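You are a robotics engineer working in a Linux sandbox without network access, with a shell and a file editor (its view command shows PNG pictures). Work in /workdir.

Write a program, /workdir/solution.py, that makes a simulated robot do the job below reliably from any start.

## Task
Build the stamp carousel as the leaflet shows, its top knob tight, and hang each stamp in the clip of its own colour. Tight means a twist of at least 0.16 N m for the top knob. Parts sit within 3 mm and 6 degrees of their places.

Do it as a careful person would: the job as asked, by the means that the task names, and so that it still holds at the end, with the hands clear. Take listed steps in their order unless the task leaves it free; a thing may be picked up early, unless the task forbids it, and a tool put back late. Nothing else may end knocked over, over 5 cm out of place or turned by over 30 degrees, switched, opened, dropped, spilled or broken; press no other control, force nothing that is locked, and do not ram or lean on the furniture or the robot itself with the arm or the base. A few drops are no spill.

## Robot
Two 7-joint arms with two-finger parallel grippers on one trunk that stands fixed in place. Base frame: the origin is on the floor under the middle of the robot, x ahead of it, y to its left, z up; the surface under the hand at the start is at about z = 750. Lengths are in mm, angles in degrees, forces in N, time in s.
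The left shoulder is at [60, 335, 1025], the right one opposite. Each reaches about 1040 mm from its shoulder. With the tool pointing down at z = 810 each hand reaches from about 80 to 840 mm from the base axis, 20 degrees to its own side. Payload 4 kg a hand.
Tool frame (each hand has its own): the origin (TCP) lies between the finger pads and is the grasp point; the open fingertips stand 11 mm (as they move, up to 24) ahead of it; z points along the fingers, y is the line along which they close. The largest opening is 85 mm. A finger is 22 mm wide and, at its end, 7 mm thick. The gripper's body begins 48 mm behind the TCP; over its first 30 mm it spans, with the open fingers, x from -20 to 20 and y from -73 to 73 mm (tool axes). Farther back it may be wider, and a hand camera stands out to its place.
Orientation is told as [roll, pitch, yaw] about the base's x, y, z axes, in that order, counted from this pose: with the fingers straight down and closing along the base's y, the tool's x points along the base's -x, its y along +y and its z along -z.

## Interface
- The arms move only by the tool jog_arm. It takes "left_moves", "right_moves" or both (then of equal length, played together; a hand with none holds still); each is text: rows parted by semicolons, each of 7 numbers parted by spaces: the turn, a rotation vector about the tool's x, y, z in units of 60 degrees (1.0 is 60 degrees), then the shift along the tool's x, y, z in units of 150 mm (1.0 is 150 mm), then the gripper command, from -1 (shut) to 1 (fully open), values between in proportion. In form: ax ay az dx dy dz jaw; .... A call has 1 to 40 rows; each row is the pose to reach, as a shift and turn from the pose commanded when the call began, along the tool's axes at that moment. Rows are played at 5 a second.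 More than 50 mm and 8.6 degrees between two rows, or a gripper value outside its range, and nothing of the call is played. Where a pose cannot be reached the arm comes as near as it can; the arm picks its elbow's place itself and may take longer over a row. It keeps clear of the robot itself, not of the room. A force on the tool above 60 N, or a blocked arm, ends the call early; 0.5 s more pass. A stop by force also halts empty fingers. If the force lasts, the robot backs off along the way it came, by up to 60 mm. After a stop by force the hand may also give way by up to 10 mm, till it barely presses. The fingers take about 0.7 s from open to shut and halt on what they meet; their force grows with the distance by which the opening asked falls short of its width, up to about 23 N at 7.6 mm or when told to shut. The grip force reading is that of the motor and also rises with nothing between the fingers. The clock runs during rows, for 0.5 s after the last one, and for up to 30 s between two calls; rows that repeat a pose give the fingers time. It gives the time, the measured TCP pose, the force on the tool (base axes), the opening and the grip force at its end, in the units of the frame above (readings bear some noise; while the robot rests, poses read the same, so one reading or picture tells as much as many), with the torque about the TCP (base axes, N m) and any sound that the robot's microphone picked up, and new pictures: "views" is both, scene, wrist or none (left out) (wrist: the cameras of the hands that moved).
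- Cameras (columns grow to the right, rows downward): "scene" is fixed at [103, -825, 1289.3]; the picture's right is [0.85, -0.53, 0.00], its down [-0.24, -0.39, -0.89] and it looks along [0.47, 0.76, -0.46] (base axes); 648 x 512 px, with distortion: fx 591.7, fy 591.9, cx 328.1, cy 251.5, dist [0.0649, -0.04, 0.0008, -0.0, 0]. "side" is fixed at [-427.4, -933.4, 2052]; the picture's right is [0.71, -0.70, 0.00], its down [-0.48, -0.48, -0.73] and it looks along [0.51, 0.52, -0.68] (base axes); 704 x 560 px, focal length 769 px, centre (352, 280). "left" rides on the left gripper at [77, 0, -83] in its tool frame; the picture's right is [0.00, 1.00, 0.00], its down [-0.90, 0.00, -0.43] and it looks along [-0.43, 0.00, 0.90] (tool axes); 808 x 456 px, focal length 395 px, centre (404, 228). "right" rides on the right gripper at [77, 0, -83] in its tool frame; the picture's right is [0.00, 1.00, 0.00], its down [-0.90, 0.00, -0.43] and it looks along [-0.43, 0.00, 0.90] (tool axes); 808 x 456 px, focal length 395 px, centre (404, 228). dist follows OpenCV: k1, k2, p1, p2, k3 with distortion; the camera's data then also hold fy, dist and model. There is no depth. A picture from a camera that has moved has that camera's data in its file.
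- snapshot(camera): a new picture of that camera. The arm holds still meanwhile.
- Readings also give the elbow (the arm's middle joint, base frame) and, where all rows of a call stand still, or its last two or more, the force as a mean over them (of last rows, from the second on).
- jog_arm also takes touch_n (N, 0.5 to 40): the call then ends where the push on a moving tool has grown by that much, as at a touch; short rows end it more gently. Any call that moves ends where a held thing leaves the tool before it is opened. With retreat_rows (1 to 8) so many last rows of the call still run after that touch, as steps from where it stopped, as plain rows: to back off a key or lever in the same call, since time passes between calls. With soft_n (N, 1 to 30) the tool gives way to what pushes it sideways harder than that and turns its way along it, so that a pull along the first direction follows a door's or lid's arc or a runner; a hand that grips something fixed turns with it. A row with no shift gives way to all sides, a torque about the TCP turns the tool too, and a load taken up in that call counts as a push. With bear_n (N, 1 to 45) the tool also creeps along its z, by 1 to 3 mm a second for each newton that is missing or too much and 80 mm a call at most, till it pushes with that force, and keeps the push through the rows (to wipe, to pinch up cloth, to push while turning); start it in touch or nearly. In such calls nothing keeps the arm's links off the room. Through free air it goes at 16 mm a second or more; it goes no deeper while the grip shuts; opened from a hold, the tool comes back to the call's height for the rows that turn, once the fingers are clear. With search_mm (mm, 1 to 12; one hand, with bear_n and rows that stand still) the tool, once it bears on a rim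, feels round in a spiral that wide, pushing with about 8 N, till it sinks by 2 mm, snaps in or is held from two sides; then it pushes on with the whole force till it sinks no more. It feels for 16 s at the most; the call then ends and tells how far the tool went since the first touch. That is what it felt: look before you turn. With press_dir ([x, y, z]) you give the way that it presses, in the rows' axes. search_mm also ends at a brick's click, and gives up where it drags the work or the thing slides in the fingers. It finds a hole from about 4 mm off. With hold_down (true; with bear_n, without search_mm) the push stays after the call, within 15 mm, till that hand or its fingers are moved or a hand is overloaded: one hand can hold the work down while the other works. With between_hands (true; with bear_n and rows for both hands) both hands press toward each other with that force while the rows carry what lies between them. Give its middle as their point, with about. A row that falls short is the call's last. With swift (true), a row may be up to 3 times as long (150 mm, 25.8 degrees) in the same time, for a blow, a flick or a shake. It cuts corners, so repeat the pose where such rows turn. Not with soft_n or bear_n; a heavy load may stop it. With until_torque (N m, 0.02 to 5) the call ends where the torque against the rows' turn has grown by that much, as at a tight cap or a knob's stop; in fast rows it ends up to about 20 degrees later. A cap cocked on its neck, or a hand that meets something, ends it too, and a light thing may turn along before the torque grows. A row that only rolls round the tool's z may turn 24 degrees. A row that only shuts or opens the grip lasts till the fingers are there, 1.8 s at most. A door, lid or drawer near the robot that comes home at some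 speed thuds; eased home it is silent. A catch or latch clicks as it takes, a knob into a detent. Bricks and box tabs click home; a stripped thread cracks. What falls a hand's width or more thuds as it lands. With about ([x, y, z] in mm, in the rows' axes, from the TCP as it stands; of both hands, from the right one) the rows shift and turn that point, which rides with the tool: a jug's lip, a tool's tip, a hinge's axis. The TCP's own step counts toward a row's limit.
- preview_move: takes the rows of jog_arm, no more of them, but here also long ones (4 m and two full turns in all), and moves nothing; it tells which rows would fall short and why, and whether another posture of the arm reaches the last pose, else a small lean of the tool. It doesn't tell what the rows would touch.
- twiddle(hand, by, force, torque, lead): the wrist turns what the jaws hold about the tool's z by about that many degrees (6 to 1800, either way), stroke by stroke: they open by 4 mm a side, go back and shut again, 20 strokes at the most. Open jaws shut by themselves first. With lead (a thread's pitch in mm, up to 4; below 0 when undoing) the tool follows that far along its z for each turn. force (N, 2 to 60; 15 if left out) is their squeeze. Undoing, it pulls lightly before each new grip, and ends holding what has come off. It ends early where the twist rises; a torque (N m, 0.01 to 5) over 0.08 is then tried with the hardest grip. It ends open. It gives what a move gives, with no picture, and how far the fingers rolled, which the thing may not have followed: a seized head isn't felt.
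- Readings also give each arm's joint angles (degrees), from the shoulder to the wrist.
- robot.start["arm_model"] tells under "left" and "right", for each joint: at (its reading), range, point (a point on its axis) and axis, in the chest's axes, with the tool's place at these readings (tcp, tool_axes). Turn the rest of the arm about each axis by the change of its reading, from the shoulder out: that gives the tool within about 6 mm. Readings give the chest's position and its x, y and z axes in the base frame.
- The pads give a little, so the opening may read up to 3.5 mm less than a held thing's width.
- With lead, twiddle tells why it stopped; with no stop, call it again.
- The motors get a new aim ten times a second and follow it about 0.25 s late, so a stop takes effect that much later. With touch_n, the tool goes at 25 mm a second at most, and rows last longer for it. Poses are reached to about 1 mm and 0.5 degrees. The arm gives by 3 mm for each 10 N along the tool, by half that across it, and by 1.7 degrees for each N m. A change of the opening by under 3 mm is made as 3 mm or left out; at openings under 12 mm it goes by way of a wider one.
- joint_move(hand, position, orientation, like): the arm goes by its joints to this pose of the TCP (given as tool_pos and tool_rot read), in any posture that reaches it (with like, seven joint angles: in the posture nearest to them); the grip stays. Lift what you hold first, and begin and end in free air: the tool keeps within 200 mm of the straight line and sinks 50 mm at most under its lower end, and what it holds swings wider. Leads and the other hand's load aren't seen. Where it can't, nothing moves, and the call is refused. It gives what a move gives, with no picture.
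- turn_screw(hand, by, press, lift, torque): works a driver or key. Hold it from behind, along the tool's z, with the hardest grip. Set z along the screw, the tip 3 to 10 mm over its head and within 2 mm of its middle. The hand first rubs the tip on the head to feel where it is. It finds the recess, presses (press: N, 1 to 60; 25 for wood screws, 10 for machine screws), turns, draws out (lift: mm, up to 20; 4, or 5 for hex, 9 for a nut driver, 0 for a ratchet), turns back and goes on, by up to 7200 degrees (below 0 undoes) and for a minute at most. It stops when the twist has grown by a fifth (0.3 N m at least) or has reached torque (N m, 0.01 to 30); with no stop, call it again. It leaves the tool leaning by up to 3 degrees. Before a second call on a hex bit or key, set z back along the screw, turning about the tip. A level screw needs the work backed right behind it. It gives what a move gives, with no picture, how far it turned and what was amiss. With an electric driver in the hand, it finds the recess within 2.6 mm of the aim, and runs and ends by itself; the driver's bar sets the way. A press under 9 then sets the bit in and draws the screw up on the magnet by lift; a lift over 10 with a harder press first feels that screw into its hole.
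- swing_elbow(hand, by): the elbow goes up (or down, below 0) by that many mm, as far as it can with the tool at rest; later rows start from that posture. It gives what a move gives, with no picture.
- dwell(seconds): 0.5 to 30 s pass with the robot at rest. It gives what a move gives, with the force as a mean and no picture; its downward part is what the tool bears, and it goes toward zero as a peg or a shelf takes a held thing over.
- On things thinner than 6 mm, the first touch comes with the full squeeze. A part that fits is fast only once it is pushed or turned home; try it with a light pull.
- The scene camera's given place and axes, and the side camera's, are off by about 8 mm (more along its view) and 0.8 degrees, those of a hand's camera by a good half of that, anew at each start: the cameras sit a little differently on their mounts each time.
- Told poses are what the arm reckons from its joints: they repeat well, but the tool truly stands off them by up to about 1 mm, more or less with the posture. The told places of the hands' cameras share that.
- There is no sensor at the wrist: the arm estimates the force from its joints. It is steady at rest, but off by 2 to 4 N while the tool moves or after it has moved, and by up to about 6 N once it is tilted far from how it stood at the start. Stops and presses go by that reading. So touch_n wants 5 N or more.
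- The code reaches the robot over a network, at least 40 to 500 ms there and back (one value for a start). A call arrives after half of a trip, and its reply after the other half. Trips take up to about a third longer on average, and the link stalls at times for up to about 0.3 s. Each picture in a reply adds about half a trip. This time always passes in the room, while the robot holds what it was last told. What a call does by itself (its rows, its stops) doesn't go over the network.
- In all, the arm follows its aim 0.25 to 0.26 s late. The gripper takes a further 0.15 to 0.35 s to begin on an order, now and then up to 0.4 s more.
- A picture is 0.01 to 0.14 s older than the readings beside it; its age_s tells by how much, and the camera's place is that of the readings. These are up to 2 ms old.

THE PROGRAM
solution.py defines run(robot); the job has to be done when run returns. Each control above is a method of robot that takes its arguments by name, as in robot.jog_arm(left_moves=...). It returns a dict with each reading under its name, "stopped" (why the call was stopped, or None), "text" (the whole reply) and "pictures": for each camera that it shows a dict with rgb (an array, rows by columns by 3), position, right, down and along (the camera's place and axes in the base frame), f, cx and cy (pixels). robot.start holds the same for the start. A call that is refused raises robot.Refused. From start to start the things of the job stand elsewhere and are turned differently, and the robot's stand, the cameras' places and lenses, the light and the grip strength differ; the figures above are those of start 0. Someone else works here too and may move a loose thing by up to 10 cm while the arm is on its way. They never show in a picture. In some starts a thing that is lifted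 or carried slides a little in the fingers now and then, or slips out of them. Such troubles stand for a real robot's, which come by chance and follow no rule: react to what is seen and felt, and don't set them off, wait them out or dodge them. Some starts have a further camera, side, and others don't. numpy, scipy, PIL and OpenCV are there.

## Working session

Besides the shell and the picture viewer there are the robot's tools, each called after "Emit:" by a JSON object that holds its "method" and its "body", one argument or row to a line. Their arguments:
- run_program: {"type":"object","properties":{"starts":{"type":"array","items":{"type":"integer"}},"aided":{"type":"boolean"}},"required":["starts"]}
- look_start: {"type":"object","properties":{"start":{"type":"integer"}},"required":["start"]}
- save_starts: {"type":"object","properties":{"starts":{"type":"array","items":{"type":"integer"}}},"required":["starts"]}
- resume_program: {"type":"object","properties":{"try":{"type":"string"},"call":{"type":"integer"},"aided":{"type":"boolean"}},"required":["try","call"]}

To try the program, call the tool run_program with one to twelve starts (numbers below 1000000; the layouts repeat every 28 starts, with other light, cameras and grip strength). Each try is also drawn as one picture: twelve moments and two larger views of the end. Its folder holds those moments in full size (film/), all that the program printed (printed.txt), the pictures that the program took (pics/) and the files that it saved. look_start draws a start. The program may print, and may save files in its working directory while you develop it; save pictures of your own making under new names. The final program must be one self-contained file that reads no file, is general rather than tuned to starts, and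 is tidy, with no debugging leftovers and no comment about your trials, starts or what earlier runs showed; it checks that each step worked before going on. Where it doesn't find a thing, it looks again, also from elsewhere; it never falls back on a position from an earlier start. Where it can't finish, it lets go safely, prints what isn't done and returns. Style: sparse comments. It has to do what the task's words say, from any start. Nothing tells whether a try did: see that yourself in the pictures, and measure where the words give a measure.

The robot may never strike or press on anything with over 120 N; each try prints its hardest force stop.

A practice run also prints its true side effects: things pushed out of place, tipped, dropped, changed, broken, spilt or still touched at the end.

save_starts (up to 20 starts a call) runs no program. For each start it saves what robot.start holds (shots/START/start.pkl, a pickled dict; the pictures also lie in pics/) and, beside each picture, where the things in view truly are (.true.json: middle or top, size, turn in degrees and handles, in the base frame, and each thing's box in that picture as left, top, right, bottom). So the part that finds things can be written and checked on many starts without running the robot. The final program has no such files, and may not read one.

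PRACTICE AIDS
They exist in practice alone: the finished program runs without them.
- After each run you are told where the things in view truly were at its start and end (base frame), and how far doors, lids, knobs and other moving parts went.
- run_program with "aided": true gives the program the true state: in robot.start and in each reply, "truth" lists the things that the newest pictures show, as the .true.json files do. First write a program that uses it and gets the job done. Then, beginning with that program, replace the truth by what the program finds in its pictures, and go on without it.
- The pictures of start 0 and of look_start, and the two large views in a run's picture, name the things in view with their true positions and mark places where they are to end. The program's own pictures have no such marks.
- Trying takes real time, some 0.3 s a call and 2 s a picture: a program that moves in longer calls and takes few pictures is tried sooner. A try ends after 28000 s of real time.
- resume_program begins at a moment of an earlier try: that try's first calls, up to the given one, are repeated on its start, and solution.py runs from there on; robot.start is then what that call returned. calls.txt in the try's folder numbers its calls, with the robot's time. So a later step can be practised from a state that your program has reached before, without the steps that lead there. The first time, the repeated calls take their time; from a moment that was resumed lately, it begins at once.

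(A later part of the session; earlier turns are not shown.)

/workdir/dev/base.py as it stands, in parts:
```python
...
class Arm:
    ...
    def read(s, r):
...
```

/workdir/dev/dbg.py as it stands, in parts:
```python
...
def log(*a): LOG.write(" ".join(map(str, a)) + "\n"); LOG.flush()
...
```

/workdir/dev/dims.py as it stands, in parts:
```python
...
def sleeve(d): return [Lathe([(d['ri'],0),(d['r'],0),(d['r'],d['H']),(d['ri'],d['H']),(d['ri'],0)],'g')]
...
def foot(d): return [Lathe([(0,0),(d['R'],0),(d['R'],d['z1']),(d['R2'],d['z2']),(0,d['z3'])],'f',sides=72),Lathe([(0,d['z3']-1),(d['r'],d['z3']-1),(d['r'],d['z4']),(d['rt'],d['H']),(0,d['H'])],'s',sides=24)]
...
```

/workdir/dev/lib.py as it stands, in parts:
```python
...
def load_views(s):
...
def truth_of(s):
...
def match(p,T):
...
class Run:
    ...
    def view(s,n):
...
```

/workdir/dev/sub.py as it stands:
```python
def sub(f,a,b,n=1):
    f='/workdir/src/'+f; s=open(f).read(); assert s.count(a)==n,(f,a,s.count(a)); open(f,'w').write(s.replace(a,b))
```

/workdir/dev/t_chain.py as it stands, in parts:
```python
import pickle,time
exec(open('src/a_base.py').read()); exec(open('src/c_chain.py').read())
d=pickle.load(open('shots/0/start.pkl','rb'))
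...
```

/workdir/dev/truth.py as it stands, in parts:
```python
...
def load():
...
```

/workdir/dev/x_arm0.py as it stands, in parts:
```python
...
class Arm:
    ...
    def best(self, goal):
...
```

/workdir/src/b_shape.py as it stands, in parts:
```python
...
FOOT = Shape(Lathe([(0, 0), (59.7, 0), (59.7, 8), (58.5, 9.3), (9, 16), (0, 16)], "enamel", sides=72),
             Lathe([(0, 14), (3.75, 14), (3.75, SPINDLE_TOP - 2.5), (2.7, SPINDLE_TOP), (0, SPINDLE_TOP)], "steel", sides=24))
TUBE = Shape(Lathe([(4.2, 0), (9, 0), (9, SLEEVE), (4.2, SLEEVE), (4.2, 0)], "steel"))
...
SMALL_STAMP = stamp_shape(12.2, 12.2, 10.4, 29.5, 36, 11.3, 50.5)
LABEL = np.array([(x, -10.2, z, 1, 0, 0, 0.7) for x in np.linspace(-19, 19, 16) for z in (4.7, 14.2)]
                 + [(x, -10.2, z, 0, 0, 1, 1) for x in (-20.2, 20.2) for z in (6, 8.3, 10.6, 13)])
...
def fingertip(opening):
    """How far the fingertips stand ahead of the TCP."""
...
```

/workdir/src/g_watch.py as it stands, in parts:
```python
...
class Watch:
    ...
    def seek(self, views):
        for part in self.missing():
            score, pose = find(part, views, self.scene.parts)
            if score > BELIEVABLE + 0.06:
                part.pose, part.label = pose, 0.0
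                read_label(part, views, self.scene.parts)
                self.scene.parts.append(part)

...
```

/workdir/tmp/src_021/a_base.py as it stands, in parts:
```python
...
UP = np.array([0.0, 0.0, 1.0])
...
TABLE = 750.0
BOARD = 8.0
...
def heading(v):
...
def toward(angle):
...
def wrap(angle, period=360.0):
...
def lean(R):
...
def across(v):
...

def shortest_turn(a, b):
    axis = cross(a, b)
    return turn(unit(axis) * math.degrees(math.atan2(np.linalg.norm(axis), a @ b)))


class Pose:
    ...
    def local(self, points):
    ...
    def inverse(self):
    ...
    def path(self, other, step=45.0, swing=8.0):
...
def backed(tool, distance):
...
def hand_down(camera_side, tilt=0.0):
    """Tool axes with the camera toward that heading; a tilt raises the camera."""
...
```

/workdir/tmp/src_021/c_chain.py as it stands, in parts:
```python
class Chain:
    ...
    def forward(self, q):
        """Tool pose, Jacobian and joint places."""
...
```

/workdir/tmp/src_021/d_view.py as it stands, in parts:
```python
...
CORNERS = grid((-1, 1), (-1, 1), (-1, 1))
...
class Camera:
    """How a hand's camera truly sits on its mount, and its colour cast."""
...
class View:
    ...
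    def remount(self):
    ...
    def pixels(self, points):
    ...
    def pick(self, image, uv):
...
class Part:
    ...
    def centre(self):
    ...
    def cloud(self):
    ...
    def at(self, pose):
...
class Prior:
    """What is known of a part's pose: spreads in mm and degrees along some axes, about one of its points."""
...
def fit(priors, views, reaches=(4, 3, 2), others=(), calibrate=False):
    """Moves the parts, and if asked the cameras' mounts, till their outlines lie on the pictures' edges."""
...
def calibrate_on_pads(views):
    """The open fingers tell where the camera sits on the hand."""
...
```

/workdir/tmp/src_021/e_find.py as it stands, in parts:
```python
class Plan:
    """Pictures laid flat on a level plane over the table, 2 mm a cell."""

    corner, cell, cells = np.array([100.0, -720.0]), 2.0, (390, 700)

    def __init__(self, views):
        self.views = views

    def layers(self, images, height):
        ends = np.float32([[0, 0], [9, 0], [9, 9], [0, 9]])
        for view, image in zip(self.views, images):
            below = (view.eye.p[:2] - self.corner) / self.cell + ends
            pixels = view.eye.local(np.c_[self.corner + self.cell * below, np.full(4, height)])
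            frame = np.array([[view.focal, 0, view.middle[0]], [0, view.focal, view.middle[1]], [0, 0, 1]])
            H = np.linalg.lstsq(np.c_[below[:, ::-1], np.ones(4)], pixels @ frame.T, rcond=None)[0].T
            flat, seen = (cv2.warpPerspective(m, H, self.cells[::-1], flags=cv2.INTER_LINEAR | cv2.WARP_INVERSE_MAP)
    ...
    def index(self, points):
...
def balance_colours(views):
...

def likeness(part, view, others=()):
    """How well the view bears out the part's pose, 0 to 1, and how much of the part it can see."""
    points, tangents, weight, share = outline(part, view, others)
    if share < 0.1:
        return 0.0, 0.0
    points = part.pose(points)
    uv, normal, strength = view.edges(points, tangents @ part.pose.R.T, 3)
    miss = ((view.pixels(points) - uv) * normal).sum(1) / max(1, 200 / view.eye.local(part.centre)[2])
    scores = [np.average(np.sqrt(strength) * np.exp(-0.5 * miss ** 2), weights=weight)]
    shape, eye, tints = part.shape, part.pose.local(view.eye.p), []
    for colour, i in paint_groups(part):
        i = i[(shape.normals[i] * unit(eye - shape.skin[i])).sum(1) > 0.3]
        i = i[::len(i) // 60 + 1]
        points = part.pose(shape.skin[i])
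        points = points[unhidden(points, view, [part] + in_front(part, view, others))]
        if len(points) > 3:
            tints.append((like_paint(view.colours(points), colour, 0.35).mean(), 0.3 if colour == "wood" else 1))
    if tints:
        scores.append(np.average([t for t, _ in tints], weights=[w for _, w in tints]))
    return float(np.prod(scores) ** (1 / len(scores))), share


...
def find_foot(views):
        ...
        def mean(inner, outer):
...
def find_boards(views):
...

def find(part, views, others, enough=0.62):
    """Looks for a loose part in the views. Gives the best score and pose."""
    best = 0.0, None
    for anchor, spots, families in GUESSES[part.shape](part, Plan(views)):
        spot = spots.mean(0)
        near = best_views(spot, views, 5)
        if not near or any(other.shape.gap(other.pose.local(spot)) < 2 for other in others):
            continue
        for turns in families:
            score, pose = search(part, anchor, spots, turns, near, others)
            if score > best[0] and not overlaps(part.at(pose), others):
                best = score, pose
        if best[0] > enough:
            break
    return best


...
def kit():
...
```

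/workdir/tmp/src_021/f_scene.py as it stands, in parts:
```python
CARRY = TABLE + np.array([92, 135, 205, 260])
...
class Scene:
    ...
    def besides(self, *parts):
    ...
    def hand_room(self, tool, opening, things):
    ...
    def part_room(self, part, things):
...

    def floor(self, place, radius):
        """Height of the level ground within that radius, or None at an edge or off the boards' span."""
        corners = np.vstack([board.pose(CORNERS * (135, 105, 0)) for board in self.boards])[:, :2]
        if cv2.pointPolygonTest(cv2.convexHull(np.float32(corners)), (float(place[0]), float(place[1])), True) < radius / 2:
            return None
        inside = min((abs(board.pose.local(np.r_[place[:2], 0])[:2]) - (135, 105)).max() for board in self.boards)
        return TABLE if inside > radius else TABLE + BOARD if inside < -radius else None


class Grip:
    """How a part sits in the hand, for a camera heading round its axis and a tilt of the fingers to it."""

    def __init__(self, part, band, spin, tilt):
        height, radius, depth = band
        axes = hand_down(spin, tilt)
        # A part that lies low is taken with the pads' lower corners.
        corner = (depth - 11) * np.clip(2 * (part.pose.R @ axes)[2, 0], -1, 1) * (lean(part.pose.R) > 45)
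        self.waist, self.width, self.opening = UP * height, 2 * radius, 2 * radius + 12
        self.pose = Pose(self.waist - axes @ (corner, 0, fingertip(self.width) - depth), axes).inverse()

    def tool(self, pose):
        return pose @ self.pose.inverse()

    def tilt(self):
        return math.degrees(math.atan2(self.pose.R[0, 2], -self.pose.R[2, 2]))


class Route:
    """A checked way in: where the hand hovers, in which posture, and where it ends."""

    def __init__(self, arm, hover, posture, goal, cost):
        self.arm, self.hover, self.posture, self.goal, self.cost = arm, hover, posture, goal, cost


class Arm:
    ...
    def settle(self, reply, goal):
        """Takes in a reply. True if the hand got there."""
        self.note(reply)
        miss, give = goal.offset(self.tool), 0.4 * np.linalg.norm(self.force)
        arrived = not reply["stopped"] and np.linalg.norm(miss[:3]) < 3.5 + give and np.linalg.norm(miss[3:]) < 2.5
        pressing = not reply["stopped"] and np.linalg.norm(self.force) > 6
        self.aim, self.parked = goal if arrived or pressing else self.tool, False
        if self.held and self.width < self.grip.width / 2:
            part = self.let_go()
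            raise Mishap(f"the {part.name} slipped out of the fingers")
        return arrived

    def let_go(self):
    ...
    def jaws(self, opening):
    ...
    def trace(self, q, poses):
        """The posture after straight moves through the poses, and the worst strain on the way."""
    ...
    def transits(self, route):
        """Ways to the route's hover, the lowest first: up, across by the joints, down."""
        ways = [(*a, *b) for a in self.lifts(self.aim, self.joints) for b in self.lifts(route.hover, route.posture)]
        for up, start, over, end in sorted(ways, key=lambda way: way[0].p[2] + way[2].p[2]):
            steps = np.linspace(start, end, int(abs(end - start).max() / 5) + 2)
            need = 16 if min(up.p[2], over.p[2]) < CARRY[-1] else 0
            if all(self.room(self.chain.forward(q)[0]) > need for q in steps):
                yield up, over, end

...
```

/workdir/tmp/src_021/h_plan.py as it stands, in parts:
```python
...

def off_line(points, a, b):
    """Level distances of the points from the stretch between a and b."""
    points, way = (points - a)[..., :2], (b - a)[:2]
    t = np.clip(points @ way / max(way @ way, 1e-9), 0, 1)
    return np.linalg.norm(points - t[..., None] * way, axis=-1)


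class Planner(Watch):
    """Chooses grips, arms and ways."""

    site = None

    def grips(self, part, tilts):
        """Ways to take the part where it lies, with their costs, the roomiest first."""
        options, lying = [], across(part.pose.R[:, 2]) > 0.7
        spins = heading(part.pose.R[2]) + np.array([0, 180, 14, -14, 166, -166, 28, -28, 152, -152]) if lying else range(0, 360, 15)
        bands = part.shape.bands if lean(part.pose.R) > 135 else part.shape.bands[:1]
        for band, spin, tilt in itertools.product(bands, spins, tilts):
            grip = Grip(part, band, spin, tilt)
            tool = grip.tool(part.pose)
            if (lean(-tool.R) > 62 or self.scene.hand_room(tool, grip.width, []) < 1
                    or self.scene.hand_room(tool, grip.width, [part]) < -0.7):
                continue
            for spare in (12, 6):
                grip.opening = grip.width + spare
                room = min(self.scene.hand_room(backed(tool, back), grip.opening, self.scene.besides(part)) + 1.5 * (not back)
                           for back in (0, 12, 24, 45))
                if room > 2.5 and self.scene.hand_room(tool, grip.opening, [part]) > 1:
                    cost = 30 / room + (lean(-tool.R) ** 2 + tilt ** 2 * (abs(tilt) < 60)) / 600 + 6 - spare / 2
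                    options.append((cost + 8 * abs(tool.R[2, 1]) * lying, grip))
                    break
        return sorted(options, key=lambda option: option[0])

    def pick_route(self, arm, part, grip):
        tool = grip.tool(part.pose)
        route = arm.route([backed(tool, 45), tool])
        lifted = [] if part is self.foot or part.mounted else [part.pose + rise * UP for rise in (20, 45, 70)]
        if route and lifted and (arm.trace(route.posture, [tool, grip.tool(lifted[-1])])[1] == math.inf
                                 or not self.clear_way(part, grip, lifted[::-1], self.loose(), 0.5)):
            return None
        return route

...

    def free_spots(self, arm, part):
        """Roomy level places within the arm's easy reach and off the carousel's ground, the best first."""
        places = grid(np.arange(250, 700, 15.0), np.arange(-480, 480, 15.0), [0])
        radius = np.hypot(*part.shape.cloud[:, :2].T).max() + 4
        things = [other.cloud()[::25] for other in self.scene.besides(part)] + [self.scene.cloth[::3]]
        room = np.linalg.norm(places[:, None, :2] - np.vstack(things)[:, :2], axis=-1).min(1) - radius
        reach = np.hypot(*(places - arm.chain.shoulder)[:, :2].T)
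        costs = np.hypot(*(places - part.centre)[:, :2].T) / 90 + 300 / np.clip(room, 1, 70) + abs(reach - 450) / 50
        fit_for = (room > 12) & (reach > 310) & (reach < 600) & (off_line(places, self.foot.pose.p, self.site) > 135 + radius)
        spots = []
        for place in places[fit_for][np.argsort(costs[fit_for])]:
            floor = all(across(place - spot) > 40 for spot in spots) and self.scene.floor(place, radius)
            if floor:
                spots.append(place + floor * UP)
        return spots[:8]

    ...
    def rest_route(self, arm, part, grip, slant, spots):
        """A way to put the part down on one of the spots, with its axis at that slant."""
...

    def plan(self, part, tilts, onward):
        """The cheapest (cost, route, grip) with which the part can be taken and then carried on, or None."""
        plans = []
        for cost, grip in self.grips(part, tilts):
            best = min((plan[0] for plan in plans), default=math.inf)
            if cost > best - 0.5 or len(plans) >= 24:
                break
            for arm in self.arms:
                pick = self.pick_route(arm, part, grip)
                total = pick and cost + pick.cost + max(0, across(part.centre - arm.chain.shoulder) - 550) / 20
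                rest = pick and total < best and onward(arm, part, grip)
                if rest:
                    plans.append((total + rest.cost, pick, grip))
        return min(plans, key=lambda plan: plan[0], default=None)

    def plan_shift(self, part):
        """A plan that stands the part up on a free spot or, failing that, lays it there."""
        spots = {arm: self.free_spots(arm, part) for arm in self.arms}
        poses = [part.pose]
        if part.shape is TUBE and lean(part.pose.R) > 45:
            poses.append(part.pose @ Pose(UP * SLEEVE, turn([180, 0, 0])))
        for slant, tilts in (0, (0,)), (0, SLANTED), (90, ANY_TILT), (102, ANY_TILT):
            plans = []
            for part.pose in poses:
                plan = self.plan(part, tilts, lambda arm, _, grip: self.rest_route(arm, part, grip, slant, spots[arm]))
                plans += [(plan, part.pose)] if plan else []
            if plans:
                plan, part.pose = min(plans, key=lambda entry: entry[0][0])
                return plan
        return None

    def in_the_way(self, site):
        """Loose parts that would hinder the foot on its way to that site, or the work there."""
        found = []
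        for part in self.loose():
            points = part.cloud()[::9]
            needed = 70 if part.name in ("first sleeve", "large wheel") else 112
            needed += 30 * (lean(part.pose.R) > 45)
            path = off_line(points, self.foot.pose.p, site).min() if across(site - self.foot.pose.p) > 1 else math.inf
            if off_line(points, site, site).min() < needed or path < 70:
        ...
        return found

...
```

View /workdir/tmp/a.png

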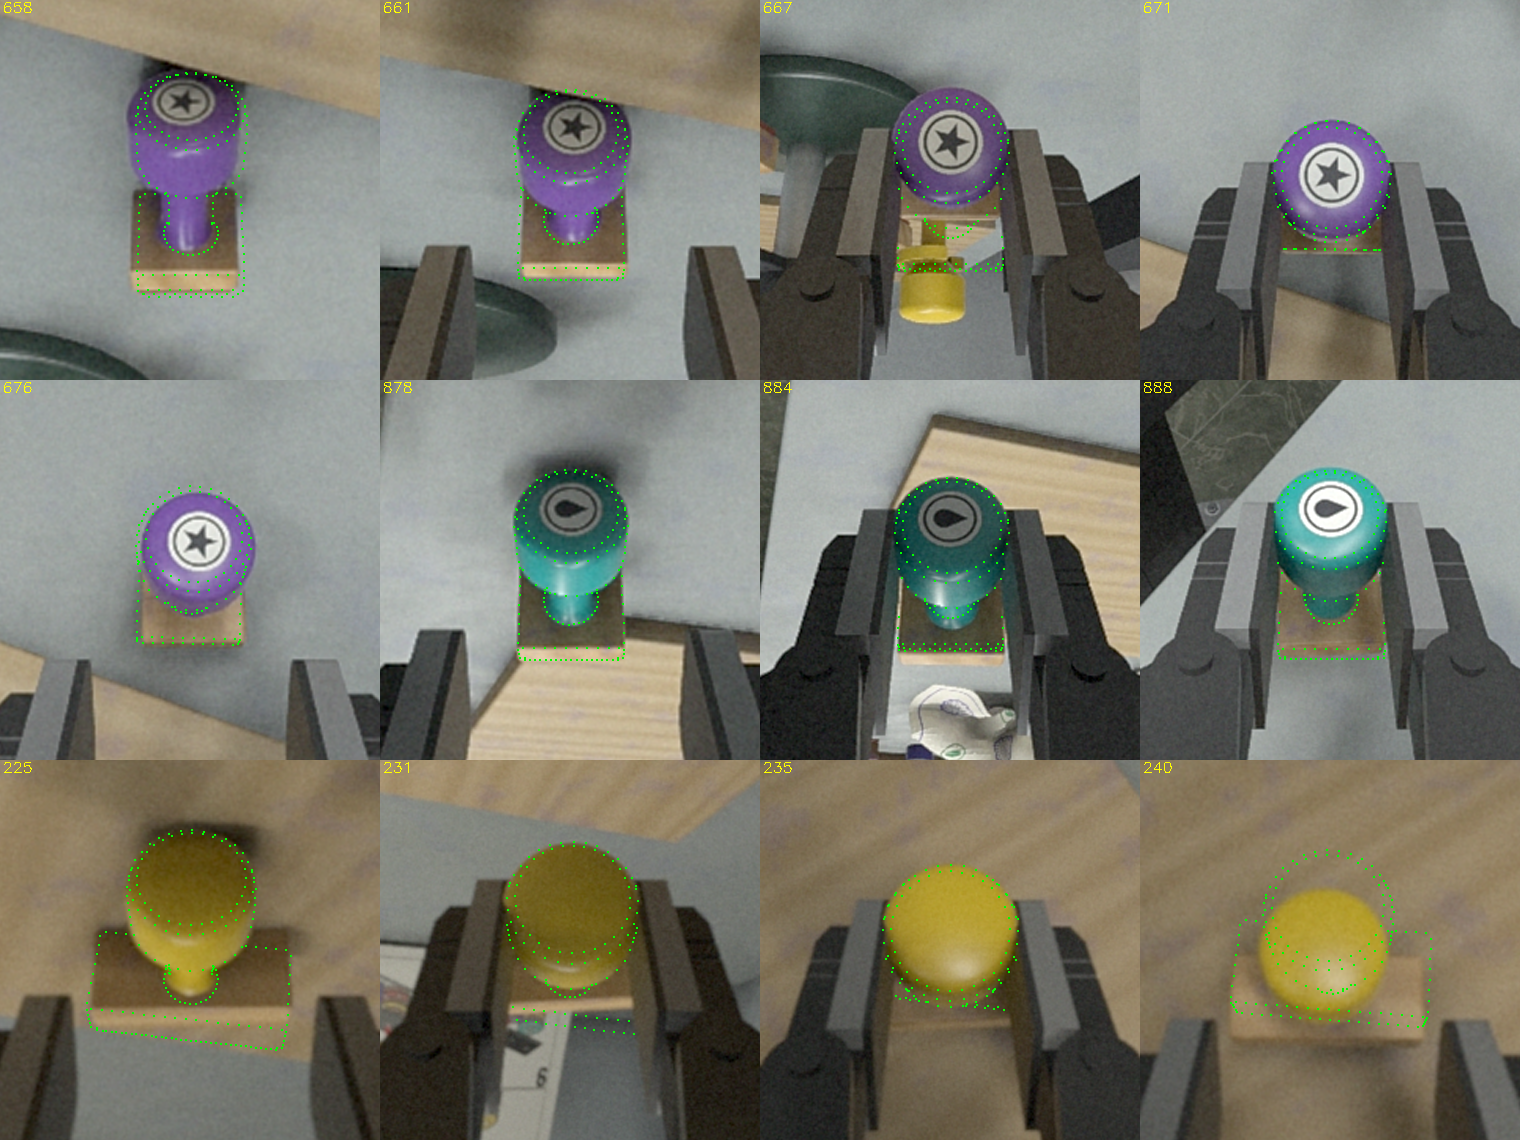

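```bash
cd /workdir; export OMP_NUM_THREADS=1 OPENBLAS_NUM_THREADS=1; sed -n 1,48p src/e_find.py | tail -22; cat > tmp/p.py <<'E'
exec(open('/workdir/dev/sub.py').read())
sub('e_find.py','''    corner, cell, cells = np.array([100.0, -720.0]), 2.0, (390, 700)

    def __init__(self, views):
        self.views = views
''','''    corner, cell = np.array([100.0, -720.0]), 2.0

    def __init__(self, views, back=850):
        self.views, self.cells = views, (round((back + 30 - self.corner[0]) / self.cell), 700)
''')
sub('e_find.py','def find(part, views, others, enough=0.62):','def find(part, views, others, back):')
sub('e_find.py','(part, Plan(views)):','(part, Plan(views, back)):')
sub('e_find.py','if best[0] > enough:','if best[0] > 0.64:')
sub('g_watch.py','find(part, views, self.scene.parts)','find(part, views, self.scene.parts, self.scene.back)')
sub('b_shape.py','''LABEL = np''','''SMALL_STAMP.paints[np.linalg.norm(SMALL_STAMP.skin - UP * SMALL_STAMP.height, axis=1) < 7] = "label"
LABEL = np''')
E
python tmp/p.py; cat > dev/t_find2.py <<'E'
exec(open('/workdir/dev/lib.py').read())
def survey_views(d):
    if len(d)<3: return load_views(int(d))+(int(d),)
    R=Run(d); C={'left':Camera(),'right':Camera()}; V=[]
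    for h in C:
        f=R.d+'/pics/000_%s.png'%h
        if os.path.exists(f):
            c=json.load(open(f[:-4]+'.json')); c['rgb']=np.array(Image.open(f).convert('RGB')); v=View(c,C[h],85.); v.hand=h; V.append(v)
    for n,l in R.L.items():
        if len(l['parts'])>2: break
        v=R.view(n); v.camera=C[l['arm']]; v.hand=l['arm']; v.remount(); V.append(v)
    return V,C,int(d.split('start')[1])%28
if __name__=='__main__':
  for d in sys.argv[1].split(','):
    V,C,s=survey_views(d); T=truth_of(s); t0=time.time()
    for h in C: W=[v for v in V if v.hand==h]; calibrate_on_pads(W); balance_colours(W)
    sc,pose=find_foot(V); foot=Part('foot',FOOT,(),pose); B=find_boards(V)
    fit([Prior(p,[10,10,.3,.05,.05,5]) for p in [foot]+B],V,(8,5,3,2,2),calibrate=True); back=np.mean([b.pose.p[0] for b in B])+215
    line='%s foot %.2f'%(d[-2:],sc); known=[foot]
    for p in kit():
        sc,p.pose=find(p,V,known,back)
        if p.pose is None: line+=' MISSING '+p.name; continue
        known.append(p); t=match(p,T); e=p.centre-t['centre']; l=lean(p.pose.R); dl=l-t['tilt'] if p.shape is not TUBE else abs(wrap(l,180))-abs(wrap(t['tilt'],180))
        line+=' %s%s%.0f'%(p.name[:2],'_' if 45<l<135 else '',100*sc)+(' BAD %s %.0f'%(e.round(1),dl) if np.linalg.norm(e)>3 or abs(dl)>4 else '')
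    if 'false' in sys.argv:
        line+=' || false'
        for p in kit()[2:-1]:
            p.name+='x'; sc,p.pose=find(p,V,known,back)
            if sc>.4: line+=' %s%.0f%s'%(p.name[:2],100*sc,p.centre.round().astype(int))
    print(line,'%.0fs'%(time.time()-t0),flush=True)
E
(python dev/t_find2.py 0,3,7,10,11,13,17,19,021_start28 false > tmp/o1.txt 2>&1 &  python dev/t_find2.py 20,21,23,26,020_start19,021_start31,021_start45,021_start51 false > tmp/o2.txt 2>&1; wait); cat tmp/o1.txt tmp/o2.txt
```

```text
        return total / count

    def paint(self, name, height):
        return self.vote(self.layers([view.paint(name) for view in self.views], height)) / 255

    def brightness(self, height):
        return self.layers([view.image[..., 1] for view in self.views], height)

    def dark_spots(self, height, radius, ring):
        """High where a dark disc has a brighter ring all round it."""
        n = round(ring / self.cell)
        kernel = (abs(np.hypot(*np.mgrid[-n:n + 1, -n:n + 1]) - ring / self.cell) < 0.5).astype(np.uint8)
        layers = []
        for flat, seen in self.brightness(height):
            middle = cv2.GaussianBlur(flat, (0, 0), radius / self.cell / 2)
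            like = np.clip(1 - (middle + 8) / (cv2.erode(flat, kernel) + 8), 0, 0.6)
            layers.append((like, cv2.erode(seen, kernel)))
        return self.vote(layers)

    def blur(self, image, width):
        return cv2.GaussianBlur(image, (0, 0), width / self.cell)

0 foot 0.77 la80 sm80 re82 ye81 gr_63 bl76 pi_85 or81 te76 pu77 kn74 fi92 se82 || false fi44[ 758 -438  759] 45s
3 foot 0.61 la79 sm83 re80 ye82 gr71 bl_80 pi77 or81 te_85 pu76 kn87 fi92 se_74 || false fi41[ 542 -539  777] 45s
7 foot 0.50 la79 sm84 re77 ye_84 gr_73 bl75 pi78 or82 te78 pu81 kn86 fi92 se82 || false pu44[ 768 -353  781] fi51[  99 -475  766] 46s
10 foot 0.58 la82 sm76 re79 ye85 gr73 bl_80 pi76 or83 te82 pu81 kn83 fi82 se90 || false ye45[637 282 761] gr42[606 332 761] te40[ 637 -317  767] fi47[263  16 760] 45s
11 foot 0.76 la79 sm83 re81 ye_81 gr_72 bl80 pi_87 or82 te81 pu80 kn85 fi93 se_79 || false 48s
13 foot 0.47 la79 sm81 re_73 ye78 gr_73 bl78 pi80 or80 te76 pu73 kn83 fi89 se83 || false 47s
17 foot 0.56 la84 sm84 re76 ye80 gr_71 bl79 pi77 or80 te_86 pu75 kn84 fi91 se_75 || false gr42[584 185 761] pi41[ 579 -400  766] fi48[443  36 758] 48s
19 foot 0.65 la81 sm82 re_72 ye80 gr_82 bl72 pi79 or81 te86 pu72 kn85 fi81 se89 || false 43s
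28 foot 0.72 la78 sm80 re79 ye79 gr_62 bl74 pi_87 or82 te77 pu77 kn76 fi87 se76 || false 46s
20 foot 0.59 la82 sm83 re_70 ye_72 gr71 bl77 pi77 or_84 te_84 pu_80 kn86 fi88 se_75 || false 46s
21 foot 0.68 la78 sm83 re81 ye_69 gr76 bl79 pi76 or79 te75 pu72 kn81 fi85 se_71 || false 45s
23 foot 0.54 la81 sm76 re83 ye80 gr75 bl77 pi72 or78 te77 pu_86 kn_83 fi91 se_79 || false fi55[ 175 -172  764] 47s
26 foot 0.58 la81 sm81 re84 ye82 gr74 bl81 pi71 or78 te82 pu74 kn86 fi87 se_70 || false fi46[ 741 -413  768] 49s
19 foot 0.66 la82 sm83 re_73 ye80 gr_83 bl77 pi78 or83 te86 pu72 kn84 fi82 se91 || false 45s
31 foot 0.63 la71 sm79 re72 ye75 gr63 bl_73 pi72 or80 te_81 pu77 kn82 fi86 se_56 || false fi46[ 227 -488  759] 48s
45 foot 0.58 la81 sm85 re71 ye75 gr_67 bl73 pi78 or82 te_89 pu80 kn87 fi95 se_74 || false pi41[ 580 -400  766] te40[ 576 -461  767] fi49[444  38 758] 47s
51 foot 0.56 la80 sm80 re83 ye80 gr72 bl78 pi72 or82 te76 pu_84 kn_84 fi87 se_73 || false fi46[514 -99 758] 49s
```

```bash
cd /workdir; export OMP_NUM_THREADS=1 OPENBLAS_NUM_THREADS=1; cat > tmp/p.py <<'E'
exec(open('/workdir/dev/sub.py').read())
sub('e_find.py','''def likeness(part, view, others=()):''','''def gleam(sleeve, view):
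    """How clearly a bright streak runs along the sleeve from end to end and no farther, 0 to 1."""
    angles = np.radians(heading(sleeve.pose.local(view.eye.p)) + np.arange(-60, 61, 8))
    lines = 9 * np.c_[np.cos(angles), np.sin(angles), 0 * angles][:, None] + np.outer((-4, 3, 14, 26, 38, 49, 56), UP)
    light = np.log(view.pick(view.image, view.pixels(sleeve.pose(lines))).min(-1) + 25)
    beyond = np.maximum(light[:, ::6].max(1), np.median(light))
    return np.clip((light[:, 1:-1].min(1) - beyond).max() / 0.25, 0, 1)


def likeness(part, view, others=()):''')
sub('e_find.py','''    shape, eye, tints = part.shape, part.pose.local(view.eye.p), []
''','''    shape, eye, tints = part.shape, part.pose.local(view.eye.p), []
    if shape is TUBE:
        scores[0] += 0.4 * max(0, gleam(part, view) - scores[0])
''')
E
python tmp/p.py; sed -i "s/for p in kit()\[2:-1\]/for p in kit()[(-2 if 'sl' in sys.argv else 2):-1]/" dev/t_find2.py
(python dev/t_find2.py 0,3,7,10,11,17,021_start28 false sl > tmp/o1.txt 2>&1 &  python dev/t_find2.py 20,21,23,26,021_start31,021_start45,021_start51 false sl > tmp/o2.txt 2>&1; wait); cat tmp/o1.txt tmp/o2.txt | sed 's/foot.* kn/kn/'
```

```text
0 kn74 fi92 se82 || false fi44[ 758 -438  759] 19s
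3 kn87 fi92 se_82 || false fi41[ 542 -539  777] 18s
7 kn86 fi92 se82 || false fi57[  99 -475  766] 18s
10 kn83 fi82 se90 || false fi47[263  16 760] 18s
11 kn85 fi93 se_88 || false 19s
17 kn84 fi91 se_85 || false fi48[443  36 758] 19s
28 kn76 fi87 se76 || false 20s
20 kn86 fi88 se_86 || false 19s
21 kn81 fi85 se_81 || false 17s
23 kn_83 fi91 se_88 || false fi55[ 175 -172  764] 18s
26 kn86 fi87 se_80 || false fi46[ 741 -413  768] 20s
31 kn82 fi86 se_72 || false fi46[ 227 -488  759] 21s
45 kn87 fi95 se_84 || false fi49[444  38 758] 17s
51 kn_84 fi87 se_83 || false fi46[514 -99 758] 18s
```

```bash
cd /workdir; export OMP_NUM_THREADS=1 OPENBLAS_NUM_THREADS=1; cat > tmp/p.py <<'E'
exec(open('/workdir/dev/sub.py').read())
def between(f,a,b,new):
    f='/workdir/src/'+f; s=open(f).read(); assert s.count(a)==1,(a,s.count(a)); i=s.index(a); j=s.index(b,i); open(f,'w').write(s[:i]+new+s[j:])
# grips
between('f_scene.py','class Grip:','    def tool(self, pose):','''class Grip:
    """How a part sits in the hand. The tool pose is given in the part's frame."""

    def __init__(self, tool, waist, width, firm=True):
        self.pose, self.waist, self.width, self.opening, self.firm = tool.inverse(), UP * waist, width, width + 12, firm

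''')
sub('f_scene.py','''class Route:''','''def band_grip(part, band, spin, tilt):
    """A grip on a round band, for a camera heading round the part's axis and a tilt of the fingers to it."""
    height, radius, depth = band
    axes = hand_down(spin, tilt)
    # A part that lies low is taken with the pads' lower corners.
    corner = (depth - 11) * np.clip(2 * (part.pose.R @ axes)[2, 0], -1, 1) * (lean(part.pose.R) > 45)
    return Grip(Pose(UP * height - axes @ (corner, 0, fingertip(2 * radius) - depth), axes), height, 2 * radius)


def pinch(part, height, side, tilt):
    """A grip across the part however it lies, good enough to drag it; None if the pads cannot get round it."""
    axes, points, spot = hand_down(side, tilt), part.cloud(), part.pose(UP * height)
    tips = spot + 6 * axes[:, 2]
    tips[2] = max(tips[2], points[:, 2].min() + 3 + 11 * abs(axes[2, 0]))
    x, y, z = ((points - tips) @ axes).T
    y, (low, _, deep) = y[(abs(x) < 12) & (z < 1)], (spot - tips) @ axes
    if abs(low) > 9 or deep > -1 or not len(y) or np.ptp(y) > 70:
        return None
    tool = Pose(tips + axes @ (0, (y.min() + y.max()) / 2, -fingertip(np.ptp(y))), axes)
    return Grip(part.pose.inverse() @ tool, height, np.ptp(y), False)


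class Route:''')
sub('f_scene.py','''            part = self.let_go()
            raise''','''            part = self.let_go()
            self.jaws(self.grip.width + 9)
            raise''')
sub('f_scene.py','''            steps = np.linspace(start, end, int(abs(end - start).max() / 5) + 2)
            need = 16 if min(up.p[2], over.p[2]) < CARRY[-1] else 0
            if all(self.room(self.chain.forward(q)[0]) > need for q in steps):
''','''            tools = [self.chain.forward(q)[0] for q in np.linspace(start, end, int(abs(end - start).max() / 5) + 2)]
            places, low = np.array([tool.p for tool in tools]), min(up.p[2], over.p[2])
            direct = places[:, 2].min() > low - 48 and off_line(places, up.p, over.p).max() < 190
            if direct and all(self.room(tool) > 16 * (low < CARRY[-1]) for tool in tools):
''')
s=open('/workdir/src/h_plan.py').read(); i=s.index('def off_line'); j=s.index('class Planner'); ol=s[i:j]
open('/workdir/src/h_plan.py','w').write(s[:i]+s[j:])
sub('a_base.py','def shortest_turn',ol+'def shortest_turn')
sub('h_plan.py','grip = Grip(part, band, spin, tilt)','grip = band_grip(part, band, spin, tilt)')
between('h_plan.py','    def grips(self','    def pick_route','''    def rated(self, part, grips):
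        """The grips for which there is room, with their costs, the cheapest first."""
        options = []
        for cost, grip in grips:
            tool = grip.tool(part.pose)
            if (lean(-tool.R) > 62 or self.scene.hand_room(tool, grip.width, []) < 1
                    or self.scene.hand_room(tool, grip.width + 3 * (not grip.firm), [part]) < -0.7):
                continue
            for spare in (12, 6):
                grip.opening = grip.width + spare
                room = min(self.scene.hand_room(backed(tool, back), grip.opening, self.scene.besides(part)) + 1.5 * (not back)
                           for back in (0, 12, 24, 45))
                if room > 2.5 and self.scene.hand_room(tool, grip.opening, [part]) > 1:
                    sideways = abs(tool.R[2, 1]) * (across(part.pose.R[:, 2]) > 0.7)
                    options.append((cost + 30 / room + lean(-tool.R) ** 2 / 600 + 6 - spare / 2 + 8 * sideways, grip))
                    break
        return sorted(options, key=lambda option: option[0])

    def grips(self, part, tilts):
        """Ways to take the part by its band where it lies."""
        spins = range(0, 360, 15)
        if across(part.pose.R[:, 2]) > 0.7:
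            spins = heading(part.pose.R[2]) + np.array([0, 180, 14, -14, 166, -166, 28, -28, 152, -152])
        bands = part.shape.bands if lean(part.pose.R) > 135 else part.shape.bands[:1]
        return self.rated(part, [(tilt ** 2 / 600 * (abs(tilt) < 60), band_grip(part, band, spin, tilt))
                                 for band, spin, tilt in itertools.product(bands, spins, tilts)])

    def pinches(self, part):
        """Ways to get hold of the part at all; pads along or across its axis are best."""
        heights = np.linspace(7, part.shape.height - 7, round(part.shape.height / 14))
        grips = (pinch(part, *how) for how in itertools.product(heights, range(0, 360, 15), (0, 25, 45, 60)))
        return self.rated(part, [(30 * grip.pose.R[1, 2] ** 2 * (1 - grip.pose.R[1, 2] ** 2), grip) for grip in grips if grip])

''')
sub('h_plan.py','[] if part is self.foot or part.mounted else','[] if part is self.foot or part.mounted or not grip.firm else')
sub('h_plan.py','''    def free_spots(self, arm, part):
        """Roomy level places within the arm's easy reach and off the carousel's ground, the best first."""''',
'''    def free_spots(self, arm, part, avoid=None):
        """Roomy level places within the arm's easy reach and off the carousel's ground, the best first."""''')
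sub('h_plan.py','''        spots = []
        for place in places[fit_for]''','''        if avoid is not None:
            fit_for &= off_line(places, avoid.centre, avoid.centre) > (50 if avoid is part else 155)
        spots = []
        for place in places[fit_for]''')
between('h_plan.py','    def plan(self, part','        plans = []','''    def plan(self, part, grips, onward):
        """The cheapest (cost, route, grip) with which the part can be taken and then carried on, or None."""
''')
sub('h_plan.py','for cost, grip in self.grips(part, tilts):\n            best','for cost, grip in grips:\n            best')
between('h_plan.py','    def plan_shift','        poses = [part.pose]','''    def plan_shift(self, part, avoid=None):
        """A plan that stands the part up on a free spot or, failing that, lays it there."""
        spots = {arm: self.free_spots(arm, part, avoid) for arm in self.arms}
''')
sub('h_plan.py','''                plan = self.plan(part, tilts, lambda arm, _, grip: self.rest_route(arm, part, grip, slant, spots[arm]))
''','''                plan = self.plan(part, self.grips(part, tilts),
                                 lambda arm, _, grip: self.rest_route(arm, part, grip, slant, spots[arm]))
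''')
sub('h_plan.py','''    def in_the_way''','''    def drag_route(self, arm, part, grip):
        """A level pull that takes the part clear of its neighbours; the hover is where it sets out."""
        others = self.scene.besides(part)
        things = np.vstack([other.cloud()[::25] for other in others] + [self.scene.cloth[::3]])
        ends = [part.centre + length * toward(angle) for length in (55, 90) for angle in range(0, 360, 20)]
        ends = [end for end in ends if self.scene.inside(end) > -15]
        rooms = [min(off_line(things, end, end).min(), 70) + min(across(end - self.foot.pose.p), 190) / 2 for end in ends]
        for k, rise in itertools.product(np.argsort(rooms)[::-1][:12], (12, 3)):
            start = part.pose + rise * UP
            way = start.path(start + (ends[k] - part.centre), 10)
            if all(self.scene.hand_room(grip.tool(pose), grip.width, others) > 1
                   and self.scene.part_room(part.at(pose), others + self.scene.boards) > -1 for pose in [start] + way):
                tools, pick = [grip.tool(start), grip.tool(way[-1])], self.pick_route(arm, part, grip)
                if arm.trace(arm.joints if arm.held else pick.posture, tools + [backed(tools[1], 45)])[1] < math.inf:
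                    return Route(arm, tools[0], None, tools[1], (165 - rooms[k]) / 8)
        return None

    def in_the_way''')
between('f_scene.py','    def floor(self','        inside = min(','''    def inside(self, place):
        """How far the place lies within the span of the two boards."""
        corners = np.vstack([board.pose(CORNERS * (135, 105, 0)) for board in self.boards])[:, :2]
        return cv2.pointPolygonTest(cv2.convexHull(np.float32(corners)), (float(place[0]), float(place[1])), True)

    def floor(self, place, radius):
        """Height of the level ground within that radius, or None at an edge or off the boards' span."""
        if self.inside(place) < radius / 2:
            return None
''')
sub('f_scene.py','''        inside = min((abs(board.pose.local(np.r_[place[:2], 0])[:2]) - (135, 105)).max() for board in self.boards)
        return TABLE if inside > radius else TABLE + BOARD if inside < -radius else None''','''        gap = min((abs(board.pose.local(np.r_[place[:2], 0])[:2]) - (135, 105)).max() for board in self.boards)
        return TABLE if gap > radius else TABLE + BOARD if gap < -radius else None''')
E
python tmp/p.py; grep -n "self.plan(" src/*.py
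```

```text
src/h_plan.py:179:                plan = self.plan(part, self.grips(part, tilts),
src/i_job.py:105:        plan = self.plan(self.foot, (0,), onward) or self.plan(self.foot, SLANTED[1:3], onward)
src/i_job.py:239:        plan = self.plan(part, (0,), self.mount_route)
src/i_job.py:280:        plan = abs(error) > 4.5 and self.plan(stamp, SLANTED[:3], onward)
```

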